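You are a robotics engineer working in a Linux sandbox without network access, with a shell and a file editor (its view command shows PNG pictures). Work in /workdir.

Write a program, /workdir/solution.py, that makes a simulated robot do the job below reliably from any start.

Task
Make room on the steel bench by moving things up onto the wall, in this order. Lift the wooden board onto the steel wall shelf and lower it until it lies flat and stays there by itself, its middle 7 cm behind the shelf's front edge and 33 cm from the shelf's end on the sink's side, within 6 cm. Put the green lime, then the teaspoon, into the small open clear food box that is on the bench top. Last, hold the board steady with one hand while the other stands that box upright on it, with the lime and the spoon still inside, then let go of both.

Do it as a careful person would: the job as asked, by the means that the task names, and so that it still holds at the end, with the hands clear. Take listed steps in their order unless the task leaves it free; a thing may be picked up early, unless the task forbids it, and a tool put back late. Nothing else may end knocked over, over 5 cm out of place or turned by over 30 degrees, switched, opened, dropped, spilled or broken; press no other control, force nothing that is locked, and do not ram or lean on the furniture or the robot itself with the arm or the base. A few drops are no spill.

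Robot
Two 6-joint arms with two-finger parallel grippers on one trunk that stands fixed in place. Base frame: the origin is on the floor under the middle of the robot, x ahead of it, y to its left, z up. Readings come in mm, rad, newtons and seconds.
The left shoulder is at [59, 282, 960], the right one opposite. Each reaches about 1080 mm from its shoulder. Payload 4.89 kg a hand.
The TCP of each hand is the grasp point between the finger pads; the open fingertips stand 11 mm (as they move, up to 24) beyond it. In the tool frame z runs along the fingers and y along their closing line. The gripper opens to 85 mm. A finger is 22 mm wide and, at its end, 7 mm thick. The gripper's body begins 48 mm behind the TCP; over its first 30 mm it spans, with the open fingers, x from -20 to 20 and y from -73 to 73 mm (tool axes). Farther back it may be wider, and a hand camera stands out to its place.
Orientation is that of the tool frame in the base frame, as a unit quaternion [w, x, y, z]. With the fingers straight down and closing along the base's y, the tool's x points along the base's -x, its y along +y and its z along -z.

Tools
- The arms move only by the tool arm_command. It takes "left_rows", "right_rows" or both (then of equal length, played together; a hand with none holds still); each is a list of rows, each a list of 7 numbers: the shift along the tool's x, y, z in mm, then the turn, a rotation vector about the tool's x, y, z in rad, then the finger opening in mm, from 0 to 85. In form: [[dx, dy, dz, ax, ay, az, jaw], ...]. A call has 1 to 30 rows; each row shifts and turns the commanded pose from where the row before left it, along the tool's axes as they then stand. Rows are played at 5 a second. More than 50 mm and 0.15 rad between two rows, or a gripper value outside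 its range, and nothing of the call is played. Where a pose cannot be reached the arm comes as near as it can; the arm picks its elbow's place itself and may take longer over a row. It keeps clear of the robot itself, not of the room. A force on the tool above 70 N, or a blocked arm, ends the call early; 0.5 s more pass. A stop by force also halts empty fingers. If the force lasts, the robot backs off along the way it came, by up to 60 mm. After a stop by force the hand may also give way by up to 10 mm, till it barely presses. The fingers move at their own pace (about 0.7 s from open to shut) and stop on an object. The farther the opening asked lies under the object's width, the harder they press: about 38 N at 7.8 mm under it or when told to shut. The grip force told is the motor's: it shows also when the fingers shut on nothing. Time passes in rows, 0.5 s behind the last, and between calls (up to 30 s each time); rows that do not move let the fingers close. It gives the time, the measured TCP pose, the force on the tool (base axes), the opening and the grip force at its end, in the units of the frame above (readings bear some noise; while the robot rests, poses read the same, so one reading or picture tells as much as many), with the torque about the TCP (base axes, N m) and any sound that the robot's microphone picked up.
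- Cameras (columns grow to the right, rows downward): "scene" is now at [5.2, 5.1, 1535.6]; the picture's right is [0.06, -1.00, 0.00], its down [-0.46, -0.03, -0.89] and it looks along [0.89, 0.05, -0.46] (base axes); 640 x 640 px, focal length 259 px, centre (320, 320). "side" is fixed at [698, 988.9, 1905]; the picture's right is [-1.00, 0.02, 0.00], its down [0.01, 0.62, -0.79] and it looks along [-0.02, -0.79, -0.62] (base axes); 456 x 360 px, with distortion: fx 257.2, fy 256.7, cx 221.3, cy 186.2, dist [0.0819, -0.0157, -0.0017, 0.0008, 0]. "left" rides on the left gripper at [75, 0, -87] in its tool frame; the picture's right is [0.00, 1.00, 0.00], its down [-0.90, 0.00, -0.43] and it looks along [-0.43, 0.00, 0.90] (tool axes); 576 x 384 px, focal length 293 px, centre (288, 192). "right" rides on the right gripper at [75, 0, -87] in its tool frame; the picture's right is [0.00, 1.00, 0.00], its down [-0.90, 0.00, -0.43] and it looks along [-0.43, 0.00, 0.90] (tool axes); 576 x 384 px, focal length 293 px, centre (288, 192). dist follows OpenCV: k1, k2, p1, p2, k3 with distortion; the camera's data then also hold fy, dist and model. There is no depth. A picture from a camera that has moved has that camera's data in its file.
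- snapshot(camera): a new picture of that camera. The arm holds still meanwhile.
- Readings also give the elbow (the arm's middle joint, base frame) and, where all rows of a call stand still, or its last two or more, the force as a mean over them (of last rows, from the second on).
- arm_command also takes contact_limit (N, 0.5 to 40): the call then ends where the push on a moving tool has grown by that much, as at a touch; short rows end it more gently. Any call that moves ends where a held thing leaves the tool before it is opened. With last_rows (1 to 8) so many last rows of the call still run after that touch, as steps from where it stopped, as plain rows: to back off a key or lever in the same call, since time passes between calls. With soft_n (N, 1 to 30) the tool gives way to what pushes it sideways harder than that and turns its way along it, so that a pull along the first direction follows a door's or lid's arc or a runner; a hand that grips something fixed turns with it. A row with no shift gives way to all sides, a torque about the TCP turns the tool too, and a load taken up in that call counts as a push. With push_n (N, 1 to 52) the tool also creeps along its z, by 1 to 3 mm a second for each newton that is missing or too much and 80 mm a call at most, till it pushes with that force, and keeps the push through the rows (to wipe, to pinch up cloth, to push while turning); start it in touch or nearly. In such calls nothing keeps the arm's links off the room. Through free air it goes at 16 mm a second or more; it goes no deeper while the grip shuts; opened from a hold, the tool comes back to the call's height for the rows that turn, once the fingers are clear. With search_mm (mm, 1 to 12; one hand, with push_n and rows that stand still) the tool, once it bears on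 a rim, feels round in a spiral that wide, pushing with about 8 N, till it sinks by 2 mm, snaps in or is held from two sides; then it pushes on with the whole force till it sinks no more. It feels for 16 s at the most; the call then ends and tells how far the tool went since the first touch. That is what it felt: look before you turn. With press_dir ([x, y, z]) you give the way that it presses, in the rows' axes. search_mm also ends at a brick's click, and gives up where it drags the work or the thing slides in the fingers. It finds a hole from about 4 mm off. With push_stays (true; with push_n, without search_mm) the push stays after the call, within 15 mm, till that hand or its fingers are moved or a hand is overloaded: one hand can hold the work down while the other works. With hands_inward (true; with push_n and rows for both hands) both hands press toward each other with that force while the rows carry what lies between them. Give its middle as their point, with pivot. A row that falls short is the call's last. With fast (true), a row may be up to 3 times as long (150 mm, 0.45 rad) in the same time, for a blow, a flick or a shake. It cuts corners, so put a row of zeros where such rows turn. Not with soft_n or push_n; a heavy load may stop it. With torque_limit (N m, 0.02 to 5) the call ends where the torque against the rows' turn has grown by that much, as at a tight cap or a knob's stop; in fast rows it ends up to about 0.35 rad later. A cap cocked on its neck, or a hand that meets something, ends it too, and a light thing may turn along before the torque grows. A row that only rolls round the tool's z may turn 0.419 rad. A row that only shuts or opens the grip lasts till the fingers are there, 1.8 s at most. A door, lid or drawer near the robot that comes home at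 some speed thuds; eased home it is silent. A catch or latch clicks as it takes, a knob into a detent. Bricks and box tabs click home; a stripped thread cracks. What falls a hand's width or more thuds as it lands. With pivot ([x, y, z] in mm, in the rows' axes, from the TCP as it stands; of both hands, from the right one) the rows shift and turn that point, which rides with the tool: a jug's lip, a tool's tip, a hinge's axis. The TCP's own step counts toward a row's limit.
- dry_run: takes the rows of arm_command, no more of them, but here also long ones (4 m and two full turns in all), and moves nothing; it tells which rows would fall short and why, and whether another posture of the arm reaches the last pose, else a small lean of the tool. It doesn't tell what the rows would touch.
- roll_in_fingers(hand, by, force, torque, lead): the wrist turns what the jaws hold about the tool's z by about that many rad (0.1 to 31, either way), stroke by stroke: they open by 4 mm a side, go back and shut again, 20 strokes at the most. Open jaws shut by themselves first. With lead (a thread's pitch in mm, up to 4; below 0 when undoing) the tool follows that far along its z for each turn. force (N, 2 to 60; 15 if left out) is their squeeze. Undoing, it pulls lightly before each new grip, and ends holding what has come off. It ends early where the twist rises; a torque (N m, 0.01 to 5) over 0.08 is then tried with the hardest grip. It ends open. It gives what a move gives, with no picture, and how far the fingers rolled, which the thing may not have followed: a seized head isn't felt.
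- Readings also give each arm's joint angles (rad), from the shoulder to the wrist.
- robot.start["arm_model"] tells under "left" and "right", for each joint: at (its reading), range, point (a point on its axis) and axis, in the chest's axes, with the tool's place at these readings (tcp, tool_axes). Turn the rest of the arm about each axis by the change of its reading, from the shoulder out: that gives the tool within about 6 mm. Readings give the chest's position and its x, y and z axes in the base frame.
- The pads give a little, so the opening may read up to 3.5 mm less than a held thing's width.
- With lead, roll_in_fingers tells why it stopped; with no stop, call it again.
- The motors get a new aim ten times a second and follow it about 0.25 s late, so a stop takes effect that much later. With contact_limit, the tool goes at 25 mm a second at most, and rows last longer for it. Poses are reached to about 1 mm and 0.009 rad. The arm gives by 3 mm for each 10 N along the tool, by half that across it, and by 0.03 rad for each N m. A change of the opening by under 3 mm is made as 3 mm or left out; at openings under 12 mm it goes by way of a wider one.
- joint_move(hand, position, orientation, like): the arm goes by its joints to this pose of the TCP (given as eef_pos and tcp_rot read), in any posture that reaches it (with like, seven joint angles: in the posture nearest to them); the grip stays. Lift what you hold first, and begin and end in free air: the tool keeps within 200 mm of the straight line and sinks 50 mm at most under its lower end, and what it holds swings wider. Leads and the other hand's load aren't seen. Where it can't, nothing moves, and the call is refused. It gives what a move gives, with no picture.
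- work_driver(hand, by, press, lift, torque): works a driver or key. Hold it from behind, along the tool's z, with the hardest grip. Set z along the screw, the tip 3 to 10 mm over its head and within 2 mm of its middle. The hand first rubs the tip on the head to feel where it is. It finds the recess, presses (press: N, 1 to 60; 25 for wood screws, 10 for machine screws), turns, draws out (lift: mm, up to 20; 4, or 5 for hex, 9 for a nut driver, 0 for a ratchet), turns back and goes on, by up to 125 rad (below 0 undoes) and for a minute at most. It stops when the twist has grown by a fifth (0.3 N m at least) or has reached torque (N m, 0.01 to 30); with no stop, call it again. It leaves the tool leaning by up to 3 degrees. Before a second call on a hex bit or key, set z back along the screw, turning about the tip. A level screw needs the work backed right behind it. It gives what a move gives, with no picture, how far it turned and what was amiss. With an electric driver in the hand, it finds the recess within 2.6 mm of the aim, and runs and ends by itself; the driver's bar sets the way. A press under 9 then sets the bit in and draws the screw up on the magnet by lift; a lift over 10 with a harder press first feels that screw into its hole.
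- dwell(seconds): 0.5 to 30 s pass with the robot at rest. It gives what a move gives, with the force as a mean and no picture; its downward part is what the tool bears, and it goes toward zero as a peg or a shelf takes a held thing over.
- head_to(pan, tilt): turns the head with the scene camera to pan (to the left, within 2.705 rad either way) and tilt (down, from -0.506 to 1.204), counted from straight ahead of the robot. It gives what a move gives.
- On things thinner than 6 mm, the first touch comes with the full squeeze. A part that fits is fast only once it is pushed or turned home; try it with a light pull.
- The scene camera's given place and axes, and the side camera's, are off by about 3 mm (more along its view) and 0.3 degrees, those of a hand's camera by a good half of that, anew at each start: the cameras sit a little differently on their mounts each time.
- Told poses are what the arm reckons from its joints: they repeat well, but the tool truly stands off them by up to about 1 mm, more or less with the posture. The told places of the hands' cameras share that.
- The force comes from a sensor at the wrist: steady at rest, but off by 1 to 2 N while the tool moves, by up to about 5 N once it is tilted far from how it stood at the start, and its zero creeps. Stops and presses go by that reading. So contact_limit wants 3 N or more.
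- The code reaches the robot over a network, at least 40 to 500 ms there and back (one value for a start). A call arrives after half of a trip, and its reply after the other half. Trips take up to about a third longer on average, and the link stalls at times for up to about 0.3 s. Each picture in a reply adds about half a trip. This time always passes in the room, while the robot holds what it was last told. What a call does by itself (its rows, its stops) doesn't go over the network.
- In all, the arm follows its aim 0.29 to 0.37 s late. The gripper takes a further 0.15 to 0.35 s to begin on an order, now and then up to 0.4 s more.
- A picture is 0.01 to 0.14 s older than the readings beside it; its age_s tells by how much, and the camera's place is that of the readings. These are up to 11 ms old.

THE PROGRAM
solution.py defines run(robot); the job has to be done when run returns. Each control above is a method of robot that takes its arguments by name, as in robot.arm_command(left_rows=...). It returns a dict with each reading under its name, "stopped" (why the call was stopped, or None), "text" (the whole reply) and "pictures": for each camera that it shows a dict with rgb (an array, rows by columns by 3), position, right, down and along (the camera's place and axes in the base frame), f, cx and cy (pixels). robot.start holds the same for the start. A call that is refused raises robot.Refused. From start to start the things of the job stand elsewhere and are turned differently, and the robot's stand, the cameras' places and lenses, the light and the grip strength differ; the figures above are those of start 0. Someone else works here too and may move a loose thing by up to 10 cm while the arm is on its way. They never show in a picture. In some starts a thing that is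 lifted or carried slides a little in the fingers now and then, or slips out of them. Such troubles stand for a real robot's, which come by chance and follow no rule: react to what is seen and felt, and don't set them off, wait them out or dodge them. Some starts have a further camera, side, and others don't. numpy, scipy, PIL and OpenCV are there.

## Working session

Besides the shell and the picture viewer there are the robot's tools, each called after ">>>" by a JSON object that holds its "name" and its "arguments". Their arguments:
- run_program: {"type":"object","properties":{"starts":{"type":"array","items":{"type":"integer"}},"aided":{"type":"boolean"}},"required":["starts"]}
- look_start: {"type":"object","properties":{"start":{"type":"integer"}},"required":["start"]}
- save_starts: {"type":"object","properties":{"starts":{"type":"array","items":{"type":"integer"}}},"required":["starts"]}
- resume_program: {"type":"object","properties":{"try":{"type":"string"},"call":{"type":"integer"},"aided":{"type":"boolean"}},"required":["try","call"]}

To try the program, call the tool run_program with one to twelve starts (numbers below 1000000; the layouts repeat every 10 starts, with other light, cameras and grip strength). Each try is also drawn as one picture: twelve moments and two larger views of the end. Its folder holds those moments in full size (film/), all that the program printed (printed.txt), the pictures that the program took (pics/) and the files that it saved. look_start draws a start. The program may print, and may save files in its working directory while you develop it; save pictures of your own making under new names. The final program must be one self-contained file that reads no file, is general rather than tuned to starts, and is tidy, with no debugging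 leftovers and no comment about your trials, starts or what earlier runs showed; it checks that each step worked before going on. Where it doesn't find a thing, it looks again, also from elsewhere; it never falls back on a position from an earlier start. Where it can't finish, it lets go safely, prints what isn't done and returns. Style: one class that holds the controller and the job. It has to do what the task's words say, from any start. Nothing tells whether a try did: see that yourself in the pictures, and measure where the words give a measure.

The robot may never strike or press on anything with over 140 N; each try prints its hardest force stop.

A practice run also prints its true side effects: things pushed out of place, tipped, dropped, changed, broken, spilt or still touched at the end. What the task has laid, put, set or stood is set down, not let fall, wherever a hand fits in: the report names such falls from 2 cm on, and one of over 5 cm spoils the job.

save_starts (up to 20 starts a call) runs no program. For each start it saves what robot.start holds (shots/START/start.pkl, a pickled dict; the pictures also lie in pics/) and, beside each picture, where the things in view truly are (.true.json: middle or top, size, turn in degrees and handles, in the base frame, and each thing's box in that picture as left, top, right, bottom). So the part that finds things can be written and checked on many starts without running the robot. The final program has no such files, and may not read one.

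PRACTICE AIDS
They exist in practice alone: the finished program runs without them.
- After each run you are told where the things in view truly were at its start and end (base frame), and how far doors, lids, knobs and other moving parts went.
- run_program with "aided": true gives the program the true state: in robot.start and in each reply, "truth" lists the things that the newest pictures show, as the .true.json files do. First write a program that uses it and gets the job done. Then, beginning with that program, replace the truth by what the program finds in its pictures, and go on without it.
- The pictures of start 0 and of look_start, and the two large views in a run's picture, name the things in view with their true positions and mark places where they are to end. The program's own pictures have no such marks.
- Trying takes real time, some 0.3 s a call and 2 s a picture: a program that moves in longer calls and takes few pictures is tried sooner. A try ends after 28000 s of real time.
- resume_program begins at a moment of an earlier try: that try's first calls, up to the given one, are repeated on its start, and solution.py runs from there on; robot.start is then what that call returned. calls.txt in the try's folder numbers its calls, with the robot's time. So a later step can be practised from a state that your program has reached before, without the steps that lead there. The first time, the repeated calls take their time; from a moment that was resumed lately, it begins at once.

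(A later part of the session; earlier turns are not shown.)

```bash
cd /workdir; cat src/c_control.py src/d_look.py
```

```text
class Job:
    """The controller of both arms, and the job. A step that goes wrong raises RuntimeError."""

    def __init__(self, robot):
        self.robot, self.reading = robot, robot.start
        self.aim = {hand: self.pose(hand) for hand in HANDS}  # the commanded poses
        self.jaw = {hand: OPEN for hand in HANDS}
        self.held = {}  # for a hand that holds a thing: its name
        self.origin = {}  # for a thing that is held: the pose to put it back in after a mishap
        self.place = {}  # the poses of the things of the job, as last seen or left
        self.contents = {}  # the poses, in the box's frame, of the things that are in it
        self.bench = np.eye(4)  # in the middle of the bench's top, x toward the wall
        self.shelf = None  # on the shelf's top at the front corner toward the sink, x toward the wall
        self.clutter = None  # for each cell of the map, how far the nearest of the other things is
        self.surveyed, self.mishaps = False, 0
        x, _, z = self.aim["right"][:3, 3]  # till the furniture is found, the hands venture little beyond their start
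        self.blocks = [((x + 90, -ROOM, 0), (ROOM, ROOM, ROOM)), ((250, -ROOM, 0), (ROOM, ROOM, z - 90))]

    # ------------------------------------------------------------ readings

    def pose(self, hand):
        pose = shift(*self.reading[hand + "_eef_pos"])
        pose[:3, :3] = Rotation.from_quat(np.roll(self.reading[hand + "_tcp_rot"], -1)).as_matrix()
        return pose

    def joints(self, hand):
        return np.delete(self.reading[hand + "_joint angles"], 2)

    def flipped(self, hand):
        return self.joints(hand)[4] < 0

    def width(self, hand):
        return self.reading[hand + "_gripper_width"]

    def squeeze(self, hand):
        return self.reading[hand + "_grasp_force"]

    def force(self, hand):
        return np.array(self.reading[hand + "_wrist_force"])

    def holders(self, name):
        """For each hand that holds a thing, the tool's pose in the thing's frame."""
        return {hand: inv(self.place[name]) @ self.aim[hand] for hand in self.held if self.held[hand] == name}

    def on_shelf(self, name):
        return name in self.place and self.place[name][2, 3] > self.shelf[2, 3] - 40

    # ------------------------------------------------------------ room to move

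    def surroundings(self, balls, skip=None):
        """The gaps between balls and each block of furniture, the clutter and each thing of the job."""
        points = balls[..., :3]
        local = carried(inv(self.bench), points)
        away = [block_distance(local, *block) for block in self.blocks]
        away += [thing_distance(name, carried(inv(pose), points))
                 for name, pose in self.place.items() if name != skip]
        away += [thing_distance(name, carried(inv(self.place["box"] @ pose), points)) + GIVE[name]
                 for name, pose in self.contents.items() if skip not in (name, "box")]
        if self.clutter is not None:
            cells = (local - MAP_CORNER) / CELL
            within = np.clip(cells, 0, np.array(MAP_CELLS) - 1)
            away.append(ndimage.map_coordinates(self.clutter, np.moveaxis(within, -1, 0), order=1, mode="nearest")
                        + 0.7 * CELL * np.linalg.norm(cells - within, axis=-1))
        return [(each - balls[..., 3]).min(-1) for each in away]

    def gaps(self, joints, jaw=None, name=None, poses=None, idle=None):
        """All gaps that matter with hands at these joint angles, the named thing moving along at these poses.

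        The other arm counts as it stands or, when it is empty, at the idle joint angles.
        """
        possible = np.all([usable(angles) for angles in joints.values()], 0)
        arms = {hand: arm_balls(hand, angles[possible], jaw or self.jaw[hand]) for hand, angles in joints.items()}
        for hand in set(HANDS) - set(joints):
            arms[hand] = arm_balls(hand, self.joints(hand) if idle is None or hand in self.held else idle, OPEN)
        gaps = [ball_gap(*arms.values()) - ARMS_APART]
        for hand, angles in joints.items():
            trunk, fore, heel, wrist, fingers = (arms[hand][:, part] for part in (TRUNK, FORE, HEEL, HAND, FINGERS))
            tool = np.concatenate([wrist, fingers], 1)
            gaps += [15 + 150 * np.minimum(angles - JOINT_LOW, JOINT_HIGH - angles)[possible].min(-1),
                     ball_gap(tool, np.concatenate([trunk, fore], 1)) - 10, ball_gap(heel, trunk) - 24,
                     body_gap(arms[hand][:, 6:]) - 10]
            gaps += self.surroundings(fingers, name) + self.surroundings(arms[hand][:, :FINGERS.start], name)
        if poses is not None:
            load = carried(poses[possible], thing_balls(name))
            gaps += self.surroundings(load, name) + [body_gap(load)]
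            gaps += [ball_gap(load, arms[hand][..., :HAND.start if hand in joints else None, :]) for hand in HANDS]
        result = np.full(possible.shape + (len(gaps),), -np.inf)
        result[possible] = np.stack(gaps, -1)
        return result

    def strain(self, joints, jaw, name=None, idle=REST):
        """How cramped hands are at these joint angles: 0 with room all round, endless where they can't be."""
        gaps = self.gaps(joints, jaw, name, idle=idle)
        return np.where(gaps.min(-1) > NEAR, (np.clip(FAR - gaps, 0, FAR) ** 2).sum(-1) / FAR, np.inf)

    # ------------------------------------------------------------ moves

    def play(self, ways, **options):
        """Lead hands through equally long lists of poses; tells whether they came to the end."""
        for first in range(0, max(map(len, ways.values())), 30):
            rows = {}
            for hand, way in ways.items():
                poses = np.array([self.aim[hand], *way[first:first + 30]])
                steps = inv(poses[:-1]) @ poses[1:]
                twists = Rotation.from_matrix(steps[:, :3, :3]).as_rotvec()
                rows[hand + "_rows"] = np.c_[steps[:, :3, 3], twists, np.full(len(steps), self.jaw[hand])].tolist()
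                self.aim[hand] = poses[-1]
            self.reading = self.robot.arm_command(**rows, **options)
            errors = {hand: mismatch(self.aim[hand], self.pose(hand), 150) for hand in ways}
            short = self.reading["stopped"] or max(errors.values()) > 25
            for hand in ways:
                if short or (errors[hand] > 4 and hand not in self.held):
                    self.aim[hand] = self.pose(hand)
            if short:
                return False
        return True

    def lead(self, poses_at, pace, **options):
        """Start and end a move gently. poses_at gives the hands' poses at parts of it, from 0 to 1."""
        longest = max(mismatch(way[:-1], way[1:], 330).max() for way in poses_at(np.linspace(0, 1, 41)).values())
        part = np.linspace(0, 1, int(60 * longest / pace) + 3)[1:]
        return self.play(poses_at(part * part * (3 - 2 * part)), **options)

    def glide(self, hand, pose, pace=25, **options):
        start = self.aim[hand]
        return self.lead(lambda part: {hand: between(start, pose, part)}, pace, **options)

    def set_jaw(self, hand, opening):
        if opening != self.jaw[hand]:
            self.jaw[hand] = opening
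            self.play({hand: [self.aim[hand]] * 6})

    def travel(self, hand, goal):
        """Take an empty hand round whatever is in the way to these joint angles."""
        for _ in range(3):
            if np.abs(self.joints(hand) - goal).max() < 0.02:
                return
            way = find_way(self.joints(hand), goal, lambda angles: self.gaps({hand: angles}).min(-1),
                           JOINT_SCALE, JOINT_LOW, JOINT_HIGH)
            if way is None:
                self.make_room(hand)
            elif all(self.swing(hand, a, b) for a, b in zip(way, way[1:])):
                return
        raise RuntimeError(f"the {hand} arm found no way")

    def make_room(self, hand):
        """Edge a hand a little toward where it has more room."""
        poses = shift(*choices(*[(0, -15, 15)] * 3)) @ self.pose(hand)
        room = self.gaps({hand: joints_for(hand, poses, self.flipped(hand))}).min(-1)
        self.glide(hand, poses[room.argmax()], 8, contact_limit=8)

    def swing(self, hand, start, end):
        """Move an arm along a straight line of joint angles; tells whether it got there."""
        def by_rows(a, b):
            if not np.array_equal(a, b):
                self.lead(lambda part: {hand: tool_pose(hand, a + part[:, None] * (b - a))}, 45)
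            return np.abs(self.joints(hand) - b).max() < 0.15

        line = np.linspace(start, end, 200)
        straight = line[np.abs(line[:, 4]) < STRAIGHT]
        if len(straight) < 2:
            return by_rows(start, end)
        if not by_rows(start, straight[0]):
            return False
        pose = tool_pose(hand, straight[-1])
        self.reading = self.robot.joint_move(
            hand=hand, position=pose[:3, 3].tolist(), like=np.insert(straight[-1], 2, 0).tolist(),
            orientation=np.roll(Rotation.from_matrix(pose[:3, :3]).as_quat(), 1).tolist())
        self.aim[hand] = self.pose(hand) if self.reading["stopped"] else pose
        return np.abs(self.joints(hand) - straight[-1]).max() < 0.15 and by_rows(straight[-1], end)

    def reach(self, hand, pose, flipped):
        self.travel(hand, joints_for(hand, pose, flipped))
        self.glide(hand, pose)

    def move_held(self, name, poses_at, pace, **options):
        """Move a held thing through the poses that poses_at gives at parts of the move."""
        grips = self.holders(name)
        arrived = self.lead(lambda part: {hand: poses_at(part) @ grips[hand] for hand in grips}, pace, **options)
        self.place[name] = next(self.aim[hand] @ inv(grips[hand]) for hand in grips)
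        return arrived

    def shove(self, name, pose, pace=15, **options):
        start = self.place[name]
        return self.move_held(name, lambda part: between(start, pose, part), pace, **options)

    def carry(self, name, goal, tilt=(0, 0)):
        """Carry a held thing round whatever is in the way; tilt bounds the rise of its long axis."""
        grips = self.holders(name)

        def room_at(states):
            poses = posed(states)
            joints = {hand: joints_for(hand, poses @ grips[hand], self.flipped(hand)) for hand in grips}
            return self.gaps(joints, 22, name, poses).min(-1)

        start, end = state_of(self.place[name]), state_of(goal)
        end[3] = start[3] + wrapped(end[3] - start[3])
        low, high = [-ROOM] * 4 + [tilt[0]], [ROOM] * 4 + [tilt[1]]
        for yaw in (end[3], end[3] - 2 * np.pi * np.sign(end[3] - start[3])):
            way = find_way(start, np.r_[end[:3], yaw, end[4]], room_at, np.array([1, 1, 1, 300, 300]), low, high)
            if way is not None:
                break
        else:
            raise RuntimeError(f"there is no way to carry the {name}")
        for a, b in zip(way, way[1:]):
            if not self.move_held(name, lambda part: posed(a + part[:, None] * (b - a)), 30):
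                raise RuntimeError(f"the {name} was not carried all the way")

    # ------------------------------------------------------------ looking

    def snap(self, camera):
        picture = self.robot.snapshot(camera=camera)["pictures"][camera]
        arms = [arm_balls(hand, self.joints(hand), np.clip(self.width(hand), 0, OPEN)) for hand in HANDS]
        return analysed(picture, np.vstack(arms))

    def head_view(self, place):
        x, y, z = place[:3, 3] - HEAD
        self.reading = self.robot.head_to(pan=np.arctan2(y, x), tilt=np.clip(np.arctan2(-z, np.hypot(x, y)), -0.4, 1.1))
        return [self.snap("scene")]

    def hand_view(self, place, distance, lean=0.38, yaw=0.0):
        """A list with a picture of a place, looking down toward yaw by about lean; empty if no hand gets there."""
        turned, leaning, farther, roll = choices(np.arange(-1.25, 1.3, 0.25), np.arange(-0.6, 0.5, 0.15),
                                                 (0.8, 1, 1.2, 1.4), np.pi * np.array([0, -0.5, 0.5, 1]))
        poses = shift(*place[:3, 3]) @ turn(2, yaw + turned) @ turn(1, -lean - leaning) @ DOWN \
            @ shift(z=-farther * distance) @ turn(2, roll) @ inv(SIGHT)
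        costs = 80 * (lean * np.abs(turned) + np.abs(leaning) + np.abs(farther - 1)) + 30 * (roll != 0)
        totals = np.array([costs + self.strain({hand: joints_for(hand, poses)}, OPEN) + 500 * (hand in self.held)
                           - 0.05 * SIDE[hand] * poses[:, 1, 3] for hand in HANDS])
        which, best = np.unravel_index(totals.argmin(), totals.shape)
        if totals[which, best] > 250:
            return []
        hand = HANDS[which]
        self.rest(OTHER[hand])
        self.set_jaw(hand, OPEN)
        try:
            self.travel(hand, joints_for(hand, poses[best]))
        except RuntimeError:
            return []
        return [self.snap(hand)]

    def sweep(self, x=-170, distance=390, lean=0.38):
        """Pictures from above, all along the bench at this depth from its middle."""
        return [picture for y in np.linspace(-500, 500, 5)
                for picture in self.hand_view(self.bench @ shift(x, y), distance, lean)]

    def furnish(self):
        """Set the blocks that stand for the wall, the bench, and the shelf with its brackets and its load."""
        corner, (depth, length) = carried(inv(self.bench), self.shelf[None, :3, 3])[0], SHELF
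        self.blocks = [((BENCH[0] / 2 - 10, -ROOM, -ROOM), (ROOM, ROOM, ROOM)),
                       ((-BENCH[0] / 2, -ROOM, -ROOM), (ROOM, ROOM, 0)),
                       corner + ((-4, 0, -SHELF_LIP), (depth, length, 0)),
                       corner + ((0.4 * depth, 0, -0.6 * depth), (depth, length, 0)),
                       corner + ((20, GOAL[1] + 290, 0), (depth, length, 130))]

    def find_furniture(self):
        """Find the board, the bench under it and the shelf over that with the head; gives the picture."""
        for y, z in ((0, 1150), (-150, 1200), (150, 1200), (0, 1050)):
            pictures = self.head_view(shift(700, y, z))
            board, sure = best_fit("board", pictures, shift(700, 0, 900), 150)
            bench, clear = best_match("bench", pictures, shift(150) @ shift(*board[:3, 3]), (200, 450),
                                      np.linspace(-0.2, 0.2, 51), 4)
            shelf = find_shelf(pictures[0], bench) if sure > SURE["board"] and clear > SURE["bench"] else None
            if shelf is not None:
                self.bench, self.shelf = bench, shelf
                self.place["board"] = self.aligned("board", board)
                return pictures
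        raise RuntimeError("the board, the bench or the shelf isn't to be seen")

    def survey(self):
        """Find the furniture, the things of the job and whatever else stands on the bench."""
        self.rest(*HANDS)
        head = self.find_furniture()
        self.furnish()
        self.blocks += [((-60, -ROOM, -ROOM), (ROOM, ROOM, self.shelf[2, 3] - self.bench[2, 3])),
                        ((40 - BENCH[0] / 2, -ROOM, -ROOM), (ROOM, ROOM, 90))]  # where unmapped things may stand
        hand = self.touch_board(self.place["board"])
        self.glide(hand, shift(z=HOVER) @ self.aim[hand])
        pictures = self.sweep()
        for y, yaw in ((450, -1.0), (450, -0.5), (400, 0), (350, 0.6), (50, 0.3), (-50, -0.4), (-400, 0.3), (-500, -0.3)):
            pictures += self.hand_view(self.bench @ shift(50, y, 170), 450, 1.13, yaw)

        board, sure = best_fit("board", head + pictures, self.place["board"], 0.5)
        middle = carried(inv(self.bench), carried(self.shelf, [(0, SHELF[1] / 2, 0)]))[0, 1]
        guess = self.bench @ shift(0, middle, board[2, 3] - self.bench[2, 3])
        bench, clear = best_match("bench", pictures, guess, (30, 110), np.linspace(-0.024, 0.024, 13), 2.5)
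        shelf = find_shelf(head[0], bench)
        if sure < SURE["board"] or clear < SURE["bench"] or shelf is None:
            raise RuntimeError("the hands' pictures don't bear out what the head saw")
        self.place["board"], self.bench, self.shelf = self.aligned("board", board), bench, shelf
        self.clutter = map_clutter(head + pictures, self.bench, self.place) - 40
        self.furnish()
        pictures += head + self.sweep(80, 320, 0.15)  # with the rough map the hands can venture under the shelf
        for name in ("box", "lime", "spoon"):
            pose = self.find(name, pictures)
            if pose is None:
                self.locate(name)
            else:
                self.place[name] = pose
        self.clutter = map_clutter(pictures, self.bench, self.place)
        self.surveyed = True

    def aligned(self, name, pose):
        """Of a thing's two poses that look alike, the one that faces as it last did; the board faces the wall."""
        last = self.bench if name == "board" else self.place.get(name, pose)
        return pose @ turn(2, np.pi) if name != "spoon" and pose[:3, 0] @ last[:3, 0] < 0 else pose

    def bare(self, points):
        """Whether points lie over the bench's top, and beside the board and the box as far as they are on it."""
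        flats = [(self.bench, BENCH - 20, -1)]
        flats += [(pose, SIZES[name][:2] + 10, 1) for name, pose in self.place.items()
                  if name in ("board", "box") and not self.on_shelf(name)]
        return np.all([side * block_distance(carried(inv(pose), points)[..., :2], -size / 2, size / 2) > 0
                       for pose, size, side in flats], 0)

    def find(self, name, pictures, near=None, least=None):
        """A thing's pose, if the pictures show it: level with and close to near, or else anywhere on the bench."""
        around, half = (self.bench @ shift(-40), BENCH / 2 - (40, 0)) if near is None else (near, (120, 120))
        if not pictures:
            return None
        if name == "box":
            pose, score = best_match(name, pictures, around @ shift(z=BOX[2]), half, np.arange(0, np.pi, 0.07), 2.5)
            pose = pose @ shift(z=-BOX[2])
        elif name == "spoon":
            middle = shift(z=SPOON[2] / 2)
            pose, score = best_match(name, pictures, around @ middle, half, np.arange(0, 2 * np.pi, 0.07), 2.5, self.bare)
            pose = pose @ inv(middle)
        else:
            pose, score = best_fit(name, pictures, around, 2)
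        return self.aligned(name, pose) if score > (least or SURE[name]) else None

    def look_at(self, name, near):
        """Take a thing's place from two close pictures of where it may be; gives them if they show it."""
        up = near[2, 3] > self.shelf[2, 3] - 40
        distance, lean = (270, 0.3) if not up else (270, 0.7) if name == "board" else (215, 0.55)
        aim, toward = shift(z=25) @ near, RANDOM.uniform(-0.3, 0.3)
        pictures = [picture for yaw in (-0.5, 0.5) for picture in self.hand_view(aim, distance, lean, toward + yaw)]
        pose = self.find(name, pictures, near, None if up else SURE.get(name + " from close by"))
        if pose is None:
            return []
        self.place[name] = pose
        return pictures

    def still_there(self, name, hand):
        """Whether a last look from a hand close by finds a thing at its place. The board is too large for it alone."""
        pictures = [self.snap(hand)] + (self.head_view(self.place[name]) if name == "board" else [])
        pose = self.find(name, pictures, self.place[name])
        return pose is not None and alike(name, pose, self.place[name])

    def has_moved(self, name):
        """Find a thing anew; tells whether it lies elsewhere than thought."""
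        expected = self.place[name]
        self.locate(name)
        return not alike(name, expected, self.place[name])

    def locate(self, name):
        """Find a thing from close by: at its last place, else wherever on the bench it seems to be."""
        last = [self.place[name]] if name in self.place else []
        for near in last + ([self.board_goal()] if name == "board" else last):
            if pictures := self.look_at(name, near):
                return pictures
        for x in (-170, 20, -230):
            near = self.find(name, self.sweep(x) + self.head_view(self.bench))
            if near is not None and (pictures := self.look_at(name, near)):
                return pictures
        raise RuntimeError(f"the {name} isn't to be seen")

    def see_inside(self, names):
        """Look into the box: note which of these things are in it, and find the others on the bench."""
        missing = list(names)
        for _ in range(2):
            pictures, box = self.locate("box"), self.place["box"]
            for name in missing[:]:
                pose, score = spoon_in(box, pictures) if name == "spoon" else best_fit(name, pictures, shift(z=4) @ box, 2)
                least = SURE[name + " inside"] * (0.78 if name in self.contents else 1)
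                if score > least and outside_rim((inv(box) @ pose)[:3, 3]) < -8:
                    self.contents[name] = inv(box) @ pose
                    self.place.pop(name, None)
                    missing.remove(name)
            if not missing:
                return
        for name in missing:
            self.locate(name)
            self.contents.pop(name, None)

    def take_stock(self):
        """Find all things of the job anew."""
        self.locate("board")
        self.see_inside(("lime", "spoon"))
```

```bash
cd /workdir; cat src/e_job.py; cat dev/build.py; cat dev/aided.py
```

```text
    # ------------------------------------------------------------ taking and leaving

    def close(self, hand, name):
        """Shut the fingers on a thing; on the lime only step by step, as a full squeeze would bruise it."""
        for opening in np.arange(53.0, WIDTHS[name][0], -3.5) if name == "lime" else [0.0]:
            self.set_jaw(hand, opening)
            if self.squeeze(hand) > GENTLE:
                break
        self.origin.setdefault(name, self.place[name])
        self.held[hand] = name
        self.check_hold(name)

    def holds(self, hand):
        return self.width(hand) > WIDTHS[self.held[hand]][0] and self.squeeze(hand) > 2

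    def check_hold(self, name):
        for hand in self.holders(name):
            if not self.holds(hand) or self.width(hand) > WIDTHS[name][1]:
                raise RuntimeError(f"the {hand} hand hasn't got a good hold of the {name}")

    def release(self, hand):
        """Open the fingers and draw them clear of what they held."""
        name = self.held.pop(hand)
        if not self.holders(name):
            del self.origin[name]
        self.set_jaw(hand, LOOSE[name])
        self.withdraw(hand, name)

    def withdraw(self, hand, name):
        start = self.aim[hand]
        ways = np.array([start @ BEHIND] if name == "board" else
                        [shift(z=35) @ start, shift(z=40) @ start @ BEHIND, start @ BEHIND, ABOVE @ start])
        strain = self.strain({hand: joints_for(hand, ways, self.flipped(hand))}, self.jaw[hand], name)
        self.glide(hand, ways[np.argmin(strain - 10 * np.arange(len(ways)))], 20)

    def rest(self, *hands):
        for hand in hands:
            if hand not in self.held:
                self.travel(hand, REST)

    def varied(self, costs):
        """Costs that are the more left to chance the more has gone wrong, so that a failed plan isn't repeated."""
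        return costs + RANDOM.uniform(0, min(12 * self.mishaps, 50), len(costs))

    def plan(self, name, grips, grip_costs, goals, goal_costs, hands=HANDS, idle=REST):
        """The cost, hand, wrist posture, grip and goal of the easiest way to move a thing."""
        def visit(poses, heights, jaw, skip=None):
            return sum(self.strain({hand: joints_for(hand, shift(z=z) @ poses, flipped)}, jaw, skip, idle) for z in heights)

        best = (np.inf, None, None, None, None)
        for hand, flipped in itertools.product(hands, (False, True)):
            poses = self.place[name] @ grips
            taking = self.varied(grip_costs) + 25 * flipped + visit(poses, (0, 45, 90), SPREAD[name])
            start, end = joints_for(hand, poses, flipped), joints_for(hand, goals[:, None] @ grips, flipped)
            turning = 4 * (end[..., 5] - start[:, 5]) ** 2
            least = taking + goal_costs[:, None] + np.where(usable(end), np.nan_to_num(turning), np.inf)
            for batch in np.array_split(np.argsort(least, None), 1 + least.size // 400):
                goal, grip = np.unravel_index(batch, least.shape)
                if not least[goal[0], grip[0]] < 0.8 * best[0]:
                    break
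                total = least[goal, grip] + visit(goals[goal] @ grips[grip], (0, LIFT["box"]), LOOSE[name], name)
                k = total.argmin()
                if total[k] < best[0]:
                    best = total[k], hand, flipped, grips[grip[k]], goals[goal[k]]
        return best

    def take(self, name, planner):
        """Pick a thing up as the planner says, planning anew when it turns out to lie elsewhere."""
        confirmed = False
        for _ in range(4):
            cost, hand, flipped, grip, goal = planner()
            if not np.isfinite(cost):
                raise RuntimeError(f"no hand can take the {name} where it has to go")
            self.rest(OTHER[hand])
            self.set_jaw(hand, SPREAD[name])
            expected = self.place[name]
            self.reach(hand, ABOVE @ expected @ grip, flipped)
            stops = CLOSE_ABOVE @ expected @ grip, shift(z=6 * (name == "spoon")) @ expected @ grip
            if all(self.glide(hand, stop, 10, contact_limit=6) and (confirmed or self.still_there(name, hand))
                   for stop in stops):
                break
            self.glide(hand, ABOVE @ expected @ grip)
            confirmed = not self.has_moved(name)
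        else:
            raise RuntimeError(f"the fingers didn't get round the {name}")
        if name == "spoon":
            self.feel_bench(hand)
        self.close(hand, name)
        self.shove(name, shift(z=LIFT[name]) @ self.place[name], 8)
        self.check_hold(name)
        return hand, goal

    def feel_bench(self, hand):
        """Lower the open fingers until they are just over the bench."""
        free = self.force(hand)[2]
        self.glide(hand, shift(z=-14) @ self.aim[hand], 1.2, contact_limit=3)
        pressed = max(self.force(hand)[2] - free, 0)
        self.glide(hand, shift(z=1.5 + 0.1 * pressed) @ self.aim[hand])

    def carry_over(self, name, goal, height):
        self.carry(name, shift(z=height) @ goal, sorted((state_of(self.place[name])[4], state_of(goal)[4])))
        self.check_hold(name)

    def lower(self, name, goal, reserve):
        """Lower a held thing to its goal, and by the reserve farther, until it bears."""
        if self.shove(name, shift(z=8) @ goal, 8, contact_limit=8):
            self.shove(name, shift(z=-reserve) @ goal, 2, contact_limit=3)
        if self.place[name][2, 3] > goal[2, 3] + 26:
            raise RuntimeError(f"the {name} met something on its way down")
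        self.place[name] = goal

    def set_down(self, name, goal):
        """Carry a held thing to its goal on the bench or the board, and lower it until it bears."""
        self.carry_over(name, goal, LIFT[name])
        self.lower(name, goal, 12 if name == "box" else 2)

    def underneath(self, name):
        """The pose in which a thing would come to lie from where it is held."""
        x, y, _, yaw, _ = state_of(self.place[name])
        overhang, thickness = (0, 0) if name == "board" else (BOARD[0] / 2 - GOAL[0], BOARD[2])
        up = self.on_shelf(name) and x > self.shelf[0, 3] - overhang
        return posed([x, y, self.shelf[2, 3] + thickness if up else self.bench[2, 3], yaw])

    def let_go(self):
        """After a mishap: put what is still held back where it came from, and free the hands."""
        for name in sorted(self.origin, key=lambda name: name == "board"):
            place = self.origin[name]
            if not any(map(self.holds, self.holders(name))):
                place = self.underneath(name)
            elif mismatch(place, self.place[name], 100) > 5:
                try:
                    self.lay_board_back(place) if name == "board" else self.set_down(name, place)
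                except RuntimeError:
                    place = self.underneath(name)
                    self.shove(name, place, 8, contact_limit=8)
            self.place[name] = place
            for hand in self.holders(name):
                self.release(hand)

    # ------------------------------------------------------------ the board

    def board_goal(self):
        return self.shelf @ shift(*GOAL)

    def board_within(self, distance):
        return self.shelf is not None and apart(self.place["board"], self.board_goal())[0] < distance

    def plan_pinch(self, hand, grips, costs, stops, partner=None):
        """The cost, grip and wrist posture that suit all these poses of the board, beside the partner's joint angles."""
        poses = stops[:, None] @ grips
        poses = np.concatenate([poses, poses[[0, -1]] @ BEHIND])
        totals = []
        for flipped in (False, True):
            joints = {hand: joints_for(hand, poses, flipped)}
            if partner is not None:
                joints[OTHER[hand]] = np.broadcast_to(partner[[*range(len(stops)), 0, -1], None], joints[hand].shape)
            totals.append(self.varied(costs) + 25 * flipped + self.strain(joints, SPREAD["board"], "board").sum(0))
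        flipped, best = np.unravel_index(np.argmin(totals), (2, len(grips)))
        return totals[flipped][best], grips[best], bool(flipped)

    def pinch(self, hand, cost, grip, flipped):
        """Take the board by an edge; unless the other hand has it, after a last look from close by."""
        if not np.isfinite(cost):
            raise RuntimeError(f"the {hand} hand can't get at the board")
        for confirmed in (bool(self.holders("board")), True):
            self.rest(OTHER[hand])
            self.set_jaw(hand, SPREAD["board"])
            pose = self.place["board"] @ grip
            self.reach(hand, pose @ BEHIND, flipped)
            self.glide(hand, pose, 12, contact_limit=10)
            arrived = apart(self.aim[hand], pose)[0] < 10
            if arrived and (confirmed or self.still_there("board", hand)):
                break
            self.withdraw(hand, "board")
            if not arrived or self.has_moved("board"):
                raise RuntimeError("the fingers didn't find the board where it was")
        self.close(hand, "board")

    def landing(self):
        """The board's poses in front of the shelf, and with its far end on the shelf."""
        edge = self.board_goal() @ shift(-GOAL[0])
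        return edge @ shift(-BOARD[0] / 2 - 35, 0, 35), edge @ shift(-55)

    def plan_lift(self, board):
        """The right hand's pinch on the board's front edge, and the left hand's on its side."""
        stops = np.array([board, tipped(board, 0.1), tipped(board, TIP), *self.landing(), self.board_goal()])
        front = _, grip, flipped = self.plan_pinch("right", *front_grips(), stops)
        return front, self.plan_pinch("left", *side_grips(25), stops[2:5], joints_for("right", stops[2:5] @ grip, flipped))

    def liftable(self, board):
        return all(np.isfinite(cost) for cost, _, _ in self.plan_lift(board))

    def touch_board(self, goal):
        """Set the fingertips of a hand that could follow it to a goal on the board, which tells its true height."""
        cost, hand, flipped, hover, _ = self.plan("board", *hovers(), goal[None], np.zeros(1))
        if not np.isfinite(cost):
            raise RuntimeError("no hand gets to the board's middle")
        self.rest(OTHER[hand])
        self.set_jaw(hand, SPREAD["board"])
        touch = shift(z=-HOVER) @ self.place["board"] @ hover
        self.reach(hand, shift(z=HOVER) @ touch, flipped)
        if not self.glide(hand, shift(z=20) @ touch, 10, contact_limit=6) \
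                or self.glide(hand, shift(z=-22) @ touch, 2, contact_limit=4):
            self.glide(hand, ABOVE @ self.aim[hand])
            raise RuntimeError("the fingertips didn't find the board where it was")
        self.place["board"] = shift(z=self.aim[hand][2, 3] - touch[2, 3]) @ self.place["board"]
        return hand

    def drag_board(self):
        """Drag the board by the fingertips to where it stands out over the bench's edge and both hands can get at it."""
        y = state_of(inv(self.bench) @ self.place["board"])[1] + np.array([0, 30, -30, 60, -60, 90, -90, 120, -120])
        spots = self.bench @ shift(BOARD[0] / 2 - BENCH[0] / 2 - OVERHANG, y)
        gaps = np.stack(self.surroundings(carried(spots, thing_balls("board")), "board")[len(self.blocks):], -1)
        goal = next((spot for spot in spots[gaps.min(-1) > 5] if self.liftable(spot) and self.liftable(shift(y=-8) @ spot)),
                    None)
        if goal is None:
            raise RuntimeError("there is no place from which the board could be lifted")
        hand = self.touch_board(goal)
        self.glide(hand, goal @ inv(self.place["board"]) @ self.aim[hand], 5, push_n=25)
        self.glide(hand, ABOVE @ self.aim[hand])
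        self.place["board"] = goal
        self.locate("board")

    def lift_board(self):
        """One hand tips the board up so that the other can get under its side; both lift it to the shelf."""
        front, side = self.plan_lift(self.place["board"])
        self.pinch("right", *front)
        flat, (before, resting) = self.place["board"], self.landing()
        if not self.move_held("board", lambda part: tipped(flat, TIP * part), 14):
            raise RuntimeError("the board could not be tipped up")
        self.check_hold("board")
        self.pinch("left", *side)
        self.shove("board", CLEAR @ self.place["board"], 10)
        self.check_hold("board")
        self.carry("board", before, (-TIP, 0.3))
        self.check_hold("board")
        if not self.shove("board", shift(z=30) @ resting, 20):
            raise RuntimeError("the board didn't get over the shelf")
        self.shove("board", shift(z=-18) @ resting, 2, contact_limit=4)
        self.check_hold("board")
        self.release("left")
        self.slide_board()

    def slide_board(self):
        """With the board's far end on the shelf, slide it to its goal and lower its front edge until it lies flat."""
        goal = self.board_goal()
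        for _ in range(3):
            if self.shove("board", tipped(goal, 12 / BOARD[0]), 15):
                break
        if not self.shove("board", tipped(goal, -14 / BOARD[0]), 2, contact_limit=4):
            self.shelf[2, 3] = (self.place["board"] @ shift(-BOARD[0] / 2))[2, 3]
        self.place["board"] = self.board_goal()
        self.release("right")

    def lay_board_back(self, flat):
        """Undo the lifting and the tipping of the board."""
        angle = np.clip(-state_of(self.place["board"])[4], 0, TIP)
        if mismatch(self.place["board"], tipped(flat, angle), 180) > 15:
            angle = TIP
            self.carry("board", CLEAR @ tipped(flat, TIP), (-TIP, 0.3))
        self.shove("board", tipped(flat, angle), 6)
        if len(self.holders("board")) == 2:
            self.release("left")
        self.move_held("board", lambda part: tipped(flat, angle * (1 - part)), 14)

    def shelve_board(self):
        """Lift the board to the shelf, and see that it has come to lie at its goal."""
        if not self.on_shelf("board"):
            if not self.liftable(self.place["board"]):
                return self.drag_board()
            self.lift_board()
            self.locate("board")
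        if self.on_shelf("board") and not self.board_within(35):
            stops = np.array([self.place["board"], self.board_goal()])
            self.pinch("right", *self.plan_pinch("right", *front_grips(), stops))
            self.slide_board()
            self.locate("board")

    # ------------------------------------------------------------ the lime, the spoon and the box

    def places_in_box(self, name):
        """Poses in which to let go of the lime or the spoon, and their costs."""
        if name == "lime":
            along, yaw, lift = choices((-24, -12, 12, 24), np.pi / 2 * np.array([-1.15, -1, -0.85, 0.85, 1, 1.15]),
                                       (0, 8))
            poses = shift(along, 0, 3 + lift) @ turn(2, yaw)
            away = np.sign(self.place["box"][:2, 0] @ (self.place["box"][:2, 3] - ARM_BASE[:2]))
            return self.place["box"] @ poses, 2 * (24 - away * along) + 2 * lift
        end, yaw, slope, along, across, height = choices(
            (0, np.pi), (-0.2, 0, 0.2), (0.25, 0.4, 0.55, 0.7), (45, 60), (-10, 0, 10), (4, 10, 16))
        poses = self.place["box"] @ turn(2, end) @ shift(along, across, height) @ turn(2, yaw) @ turn(1, slope) \
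            @ shift(-SPOON[0] / 2, 0, -5)
        gaps = np.stack(self.surroundings(carried(poses, thing_balls("spoon")), "spoon"), -1)
        costs = 2 * (poses[:, 2, 3] - self.place["box"][2, 3]) + 4 * np.clip(6 - gaps[:, len(self.blocks):], 0, 6).sum(-1)
        costs[gaps.min(-1) < -1] = np.inf
        few = np.argsort(costs)[:80]
        return poses[few], costs[few]

    def plan_put(self, name):
        return self.plan(name, *(lime_grips() if name == "lime" else spoon_grips()), *self.places_in_box(name))

    def put_in_box(self, name):
        self.ready_box([thing for thing in ("lime", "spoon") if thing not in self.contents])
        hand, goal = self.take(name, lambda: self.plan_put(name))
        self.carry_over(name, goal, BOX[2])
        if not self.still_there("box", hand):
            inside = inv(self.place["box"]) @ goal
            self.carry_over(name, self.origin[name], BOX[2])
            self.locate("box")
            self.rest(OTHER[hand])
            goal = self.place["box"] @ inside
            self.carry_over(name, goal, BOX[2])
        self.lower(name, goal, 0)
        self.release(hand)
        self.see_inside([*self.contents, name])
        if name not in self.contents:
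            raise RuntimeError(f"the {name} isn't in the box")

    def plan_box(self, goals, costs, **options):
        balance = LIME_SHARE * self.contents["lime"][0, 3] if "lime" in self.contents else 0.0
        return self.plan("box", *box_grips(balance), goals, costs, **options)

    def plan_steady(self):
        """The left hand's pinch on the part of the board that stands out over the shelf's edge."""
        return self.plan_pinch("left", *side_grips(-130), self.place["board"][None])

    def plan_stand(self):
        """The right hand's way to stand the box on the board while the left one holds that."""
        _, grip, flipped = self.plan_steady()
        x, y, yaw = choices((-85, -60, -35), (-40, -15), np.arange(-np.pi, np.pi, np.pi / 8))
        goals = self.place["board"] @ shift(x, y, BOARD[2]) @ turn(2, yaw)
        costs = 0.4 * np.abs(x + 35) + 0.2 * np.abs(y) + 10 * np.abs(np.sin(yaw))
        return self.plan_box(goals, costs, hands=["right"], idle=joints_for("left", self.place["board"] @ grip, flipped))

    def handy(self, box, things):
        """Whether these things can be put in, and the box then be lifted to the board, from this place."""
        kept, self.place["box"] = self.place["box"], box
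        limit = 2 * EASY if self.contents else EASY
        easy = abs(box[1, 3]) < 130 + 100 * bool(self.contents) and self.plan_stand()[0] < limit \
            and all(self.plan_put(name)[0] < 2 * limit for name in things)
        self.place["box"] = kept
        return easy

    def ready_box(self, things):
        """Unless the box is handy for these things, stand it on a free part of the bench between the arms."""
        if self.on_shelf("box") or self.handy(self.place["box"], things):
            return
        x, y, yaw = choices(np.arange(-170, 40, 40), np.arange(-120, 121, 40), np.arange(-np.pi / 2, 1.5, np.pi / 6))
        spots = self.bench @ shift(x, y - self.bench[1, 3]) @ turn(2, yaw)
        gaps = np.stack(self.surroundings(carried(spots, thing_balls("box")), "box")[len(self.blocks):], -1)
        costs = 2 * np.clip(90 - gaps.min(-1), 0, None) + np.hypot(spots[:, 0, 3] - 520, spots[:, 1, 3]) / 2 \
            + 30 * np.abs(yaw + 1.0)
        spot = next((spots[k] for k in np.argsort(costs)[:12] if self.handy(spots[k], things)), spots[costs.argmin()])
        if apart(spot, self.place["box"])[0] < 15 and self.contents:
            return
        goals = np.array([spot, spot @ turn(2, np.pi)])
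        hand, goal = self.take("box", lambda: self.plan_box(goals, np.zeros(2)))
        self.set_down("box", goal)
        self.release(hand)
        self.see_inside(self.contents)

    def stand_box(self):
        self.ready_box([])
        if not np.isfinite(self.plan_stand()[0]):
            raise RuntimeError("the box can't be lifted to the board from where it stands")
        self.pinch("left", *self.plan_steady())
        _, goal = self.take("box", self.plan_stand)
        self.set_down("box", goal)
        self.check_hold("board")
        self.release("right")
        self.release("left")
        self.take_stock()

    # ------------------------------------------------------------ the job

    def steps_left(self):
        """The steps that aren't known to be done, in their order: what each is to do, and how."""
        steps = (("look the bench over", self.survey, self.surveyed),
                 ("lay the board in its place on the shelf", self.shelve_board, self.board_within(52)),
                 ("put the lime into the box", partial(self.put_in_box, "lime"), "lime" in self.contents),
                 ("put the teaspoon into the box", partial(self.put_in_box, "spoon"), "spoon" in self.contents),
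                 ("stand the box on the board", self.stand_box, self.on_shelf("box")))
        return [(words, step) for words, step, done in steps if not done]

    def run(self):
        in_doubt = False
        for _ in range(ROUNDS):
            try:
                if in_doubt:
                    self.let_go()
                    if self.surveyed:
                        self.take_stock()
                    in_doubt = False
                if not self.steps_left():
                    break
                self.steps_left()[0][1]()
            except (RuntimeError, self.robot.Refused) as mishap:
                print(f"Mishap: {mishap}.")
                self.mishaps, in_doubt = self.mishaps + 1, True
        try:
            self.let_go()
            self.rest(*HANDS)
        except (RuntimeError, self.robot.Refused) as mishap:
            print(f"The arms are not back at rest: {mishap}.")
        left = [words for words, _ in self.steps_left()]
        print("Not done: " + "; ".join(left) + "." if left else "Not confirmed." if in_doubt else "Done.")


def run(robot):
    Job(robot).run()
import sys,glob
mode=sys.argv[1]
s=''.join(open(f).read() for f in sorted(glob.glob('/workdir/src/*.py')))
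if mode!='final': s+=open('/workdir/dev/aided.py').read()+f'\nDEV = {mode}\n'
open(sys.argv[2] if len(sys.argv)>2 else '/workdir/solution.py','w').write(s)


# ======== dev only
import time as _time, traceback as _tb
_LOG = []
def log(*a):
    _LOG.append(' '.join(str(np.round(x, 2)) if isinstance(x, (np.ndarray, float)) else str(x) for x in a))
    open('log.txt', 'w').write('\n'.join(_LOG) + '\n')
np.set_printoptions(suppress=True, linewidth=200)
TRUE = {'board': 'wooden board', 'lime': 'lime', 'box': 'food box', 'spoon': 'teaspoon'}

class Traced(Job):
    def state(self, hand):
        r = self.reading
        return f"{hand} p{np.round(r[hand+'_eef_pos'])} q{self.joints(hand).round(2)} F{r[hand+'_wrist_force']} M{r[hand+'_moment']} w{r[hand+'_gripper_width']} g{r[hand+'_grasp_force']}"
    def play(self, ways, **o):
        if self.reading['clock'] > 1500: raise KeyError('dev clock cap')
        ok = super().play(ways, **o)
        snd = [l for l in self.reading.get('text', '').split('\n') if 'sound' in l.lower() or 'hear' in l.lower()]
        if not ok and not self.reading['stopped']: snd += [l[:200] for l in self.reading.get('text', '').split('\n') if 'short' in l]
        press = [l for l in self.reading.get('text', '').split('\n') if l.startswith('hardest press')]
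        if press and press != getattr(self, 'press', None): self.press = press; snd += press
        log(f"   t{self.reading['clock']} n{max(map(len, ways.values()))} {'' if ok else 'SHORT'} {self.reading['stopped'] or ''} {snd or ''}", ' | '.join(self.state(h) for h in ways))
        return ok
    def plan(self, name, *a, **k):
        t = _time.process_time(); b = super().plan(name, *a, **k)
        log(' plan', name, float(b[0]), b[1], b[2], *(() if b[3] is None else ('grip', b[3][:3, 3], 'z', b[3][:3, 2], 'x', b[3][:3, 0], 'goal', state_of(b[4]))), 'cpu', _time.process_time() - t)
        return b
    def plan_pinch(self, hand, *a, **k):
        c, g, f = super().plan_pinch(hand, *a, **k); log(' pinch', hand, float(c), f, g[:3, 3], 'z', g[:3, 2], 'x', g[:3, 0]); return c, g, f
    def swing(self, hand, a, b):
        ok = super().swing(hand, a, b)
        if not ok: log(' SWING MISSED', a, b, self.joints(hand))
        return ok
def _traced(n):
    f = getattr(Job, n)
    def g(self, *a, **k):
        log(n, *[x if isinstance(x, str) else state_of(x) for x in a if isinstance(x, str) or getattr(x, 'shape', 0) == (4, 4)])
        return f(self, *a, **k)
    setattr(Traced, n, g)
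for _n in 'lift_board slide_board put_in_box ready_box stand_box release close carry lower take pinch feel_bench let_go take_stock locate see_inside drag_board touch_board make_room lay_board_back still_there'.split():
    if hasattr(Job, _n): _traced(_n)

def true_pose(name, pictures):
    t = next((p['truth'][TRUE[name]] for p in pictures[::-1] if TRUE[name] in p.get('truth', {})), None)
    if t is None: return None
    return posed([*t['centre'], np.radians(t['yaw'])]) @ shift(z=-SIZES[name][2] / 2)
def _err(name, pose, pictures):
    t = true_pose(name, pictures) if name in TRUE else None
    if t is None: return state_of(pose)[:4]
    d = state_of(pose) - state_of(t); d[3] = np.degrees(wrapped(d[3], 2 * np.pi if name == 'spoon' else np.pi))
    if name in ('box', 'spoon'): d[2] = 0
    return 'err ' + str(d[:4].round().astype(int))
_match, _fit, _spoon = best_match, best_fit, spoon_in
def best_match(name, pictures, *a):
    p, s = _match(name, pictures, *a)
    if not _quiet: log(' match', name, len(pictures), float(s), _err(name, p, pictures))
    return p, s
def best_fit(name, pictures, *a):
    p, s = _fit(name, pictures, *a); log(' fit', name, len(pictures), float(s), _err(name, p, pictures)); return p, s
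_quiet = []
def spoon_in(box, pictures):
    _quiet.append(1); p, s = _spoon(box, pictures); _quiet.clear(); log(' inside spoon', len(pictures), float(s), _err('spoon', p, pictures)); return p, s
_print = print
def print(*a, **k): log('PRINT', *a); _print(*a, **k)

class Recorded(Traced):
    """keeps every picture with its context, for work on the vision"""
    shots = []
    def snap(self, camera):
        r = self.robot.snapshot(camera=camera); keep = self.robot.snapshot; self.robot.snapshot = lambda camera: r
        try: p = super().snap(camera)
        finally: self.robot.snapshot = keep
        import inspect
        p.update(truth={t['name']: t for t in r.get('truth', [])}, camera=camera, by=[f.function for f in inspect.stack()[1:12] if f.function not in ('g', '<lambda>', '<listcomp>')], place=dict(self.place), held=dict(self.held), clock=self.reading['clock'], inside=list(self.contents),
                 arms={h: (self.joints(h), self.width(h)) for h in HANDS}, bench=self.bench)
        self.shots.append({k: v for k, v in p.items() if k not in ('free', 'light', 'board', 'lime', 'plain')})
        log(' view', len(self.shots) - 1, camera, p['position'].round(), p['along'].round(2))
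        return p
    def survey(self):
        super().survey(); log('surveyed bench', state_of(self.bench)[:4], 'shelf', state_of(self.shelf)[:3])
    def run(self):
        try: super().run()
        finally:
            import pickle; pickle.dump(self.shots, open('shots.pkl', 'wb'))

def run(robot):
    try: DEV(robot).run()
    except Exception:
        log(_tb.format_exc()); print(_tb.format_exc()[-150:])
```

```bash
cd /workdir; cat dev/fake.py; cat dev/fakes; cat dev/sub.py
```

```text
"""Kinematic stand-in for the robot, to try the planners offline."""
import sys,pickle,os,subprocess,time
os.chdir('/workdir'); subprocess.run([sys.executable,'dev/build.py','Recorded',f'/tmp/fk{os.getpid()}.py'])
exec(open(f'/tmp/fk{os.getpid()}.py').read())
class Fake:
    class Refused(Exception): pass
    def __init__(s,n,jitter=None):
        d=pickle.load(open(f'/workdir/shots/{n}/start.pkl','rb')); s.r={k:v for k,v in d.items() if k!='pictures'}
        s.truth=list(pickle.load(open(f'/workdir/runs/006_start{100+n%10}/data.pkl','rb'))['truth'].values())
        s.n=n%10
        if jitter:
            x,y,_=next(t for t in s.truth if t['name']=='wall shelf top')['top']; d3=np.array([jitter[0]+146-x,jitter[1]-y,0])
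            s.truth=[{k:(list(np.array(v)+d3) if k in ('centre','top') else v) for k,v in t.items()} for t in s.truth]
        s.r['truth']=s.truth; s.start=dict(s.r); s.q={h:np.delete(d[h+'_joint angles'],2) for h in HANDS}; s.T={h:tool_pose(h,s.q[h]) for h in HANDS}; s.job=None
    def arm_command(s,contact_limit=None,push_n=None,**rows):
        import inspect
        s.r['stopped']='touch' if contact_limit==4 and any(f.function=='touch_board' for f in inspect.stack()) else None
        if s.r['stopped']: rows={k:[[0,0,0,0,0,0,R[0][6]],[*(s.T[k.split('_')[0]][:3,:3].T@(0,0,-20)),0,0,0,R[0][6]]] for k,R in rows.items()}
        for k,R in rows.items():
            h=k.split('_')[0]; assert len(R)<=30
            for r in R:
                assert np.linalg.norm(r[:3])<=50 and np.linalg.norm(r[3:6])<=0.15,r
                st=shift(*r[:3]); st[:3,:3]=Rotation.from_rotvec(r[3:6]).as_matrix(); s.T[h]=s.T[h]@st
                globals()["STRAIGHT"]=0; c=[joints_for(h,s.T[h],f) for f in (False,True)]; globals()["STRAIGHT"]=0.22; q=min(c,key=lambda q:np.nan_to_num(np.abs(q-s.q[h]).max(),nan=9))
                if not np.abs(q-s.q[h]).max()<0.45: log('JUMP',h,q,s.q[h])
                s.q[h]=q
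            s.r[h+'_eef_pos']=s.T[h][:3,3].round(1).tolist(); s.r[h+'_tcp_rot']=np.roll(Rotation.from_matrix(s.T[h][:3,:3]).as_quat(),1).round(4).tolist()
            s.r[h+'_joint angles']=np.insert(s.q[h],2,0).tolist(); s.r[h+'_gripper_width']=r[6]
        s.r['clock']=round(s.r['clock']+0.2*len(R)+0.7,1)
        return dict(s.r)
    def joint_move(s,hand,position,orientation,like):
        s.q[hand]=np.delete(like,2); s.T[hand]=tool_pose(hand,s.q[hand]); s.r[hand+'_eef_pos']=position; s.r[hand+'_tcp_rot']=orientation; s.r[hand+'_joint angles']=like
        return dict(s.r)
    def head_to(s,pan,tilt): return dict(s.r)
class Off(Traced):
    def holds(s,h): return True
    def squeeze(s,h): return 20
    def snap(s,c):
        if c!='scene': T=s.pose(c)@SIGHT; log('view',c,(T[:3,3]-s.bench[:3,3]).round(),T[:3,2])
        return {'truth':{t['name']:t for t in s.robot.truth}}
    def find(s,n,pictures,near=None,least=None):
        return None if not pictures else s.place[n] if n in s.place else true_pose(n,pictures)
    def still_there(s,n,h): return True
    def see_inside(s,names):
        s.locate('box')
        for n in names:
            if n in s.place and outside_rim((inv(s.place['box'])@s.place[n])[:3,3])<0: s.contents[n]=inv(s.place['box'])@s.place.pop(n)
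    def find_furniture(s):
        p=[s.snap('scene')]; x,y,z=p[0]['truth']['wall shelf top']['top']; s.shelf=shift(x-146,y-500,z); s.bench=shift(x-146,y,900)
        s.place['board']=s.aligned('board',true_pose('board',p)); G=globals()
        G['best_fit']=lambda *a:(s.place['board'],1); G['best_match']=lambda *a:(s.bench,1); G['find_shelf']=lambda *a:s.shelf
        G['map_clutter']=lambda *a,**k:np.load(f'/tmp/clutter{s.robot.n}.npy')
        return p
    def survey(s):
        super().survey()
        if SEED:
            rng=np.random.default_rng(SEED)
            for n in ('board','lime','spoon','box'):
                for _ in range(50):
                    p=shift(*rng.uniform(-70,70,2))@s.place[n]@turn(2,rng.uniform(-3,3)*(0.07 if n=='board' else 1))
                    g=np.array(s.surroundings(carried(p,thing_balls(n)),n)[len(s.blocks):])
                    loc=(inv(s.bench)@p)[:2,3]
                    if g.min()>25 and loc[0]>-230 and abs(loc[1])<540: s.place[n]=p; break
if __name__=='__main__':
    os.makedirs(f'/tmp/fake/{os.getpid()}',exist_ok=True); os.chdir(f'/tmp/fake/{os.getpid()}')
    SEED=int(os.environ.get('SEED',0))
    for a in sys.argv[1:]:
        n,*jit=map(int,a.split(','))
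        _LOG.clear(); t=time.time(); r=Fake(n,jit); j=Off(r); n=a
        try: j.run(); res='ok'
        except RuntimeError as e: res='FAIL '+str(e)
        os.replace('log.txt',f'../log{n}.txt')
        print(n,res,'clock',r.r['clock'],'cpu',round(time.time()-t,1),'takes',sum(l.startswith('take ') for l in _LOG),'mishaps',j.mishaps, 'views',sum(l.startswith('view') for l in _LOG),'jumps',sum('JUMP' in l for l in _LOG),'missed',sum('MISSED' in l for l in _LOG),flush=True)
#!/bin/bash
cd /workdir; export OMP_NUM_THREADS=1
python dev/fake.py 0 1 2 3 4 > /tmp/o1.txt 2>&1 & python dev/fake.py 5 6 7 8 9 > /tmp/o2.txt 2>&1; wait; cat /tmp/o1.txt /tmp/o2.txt
def sub(path, old, new, count=1):
    path='/workdir/src/'+{'a':'a_geometry','b':'b_grips','v':'bb_vision','c':'c_control','d':'d_look','e':'e_job'}[path]+'.py' if len(path)==1 else path
    s=open(path).read(); assert old in s,(path,old); open(path,'w').write(s.replace(old,new,count))
def cut(path, start, end, new):
    path='/workdir/src/'+{'a':'a_geometry','b':'b_grips','v':'bb_vision','c':'c_control','d':'d_look','e':'e_job'}[path]+'.py' if len(path)==1 else path
    s=open(path).read(); a=s.index(start); b=s.index(end,a) if end else len(s); open(path,'w').write(s[:a]+new+s[b:])
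```

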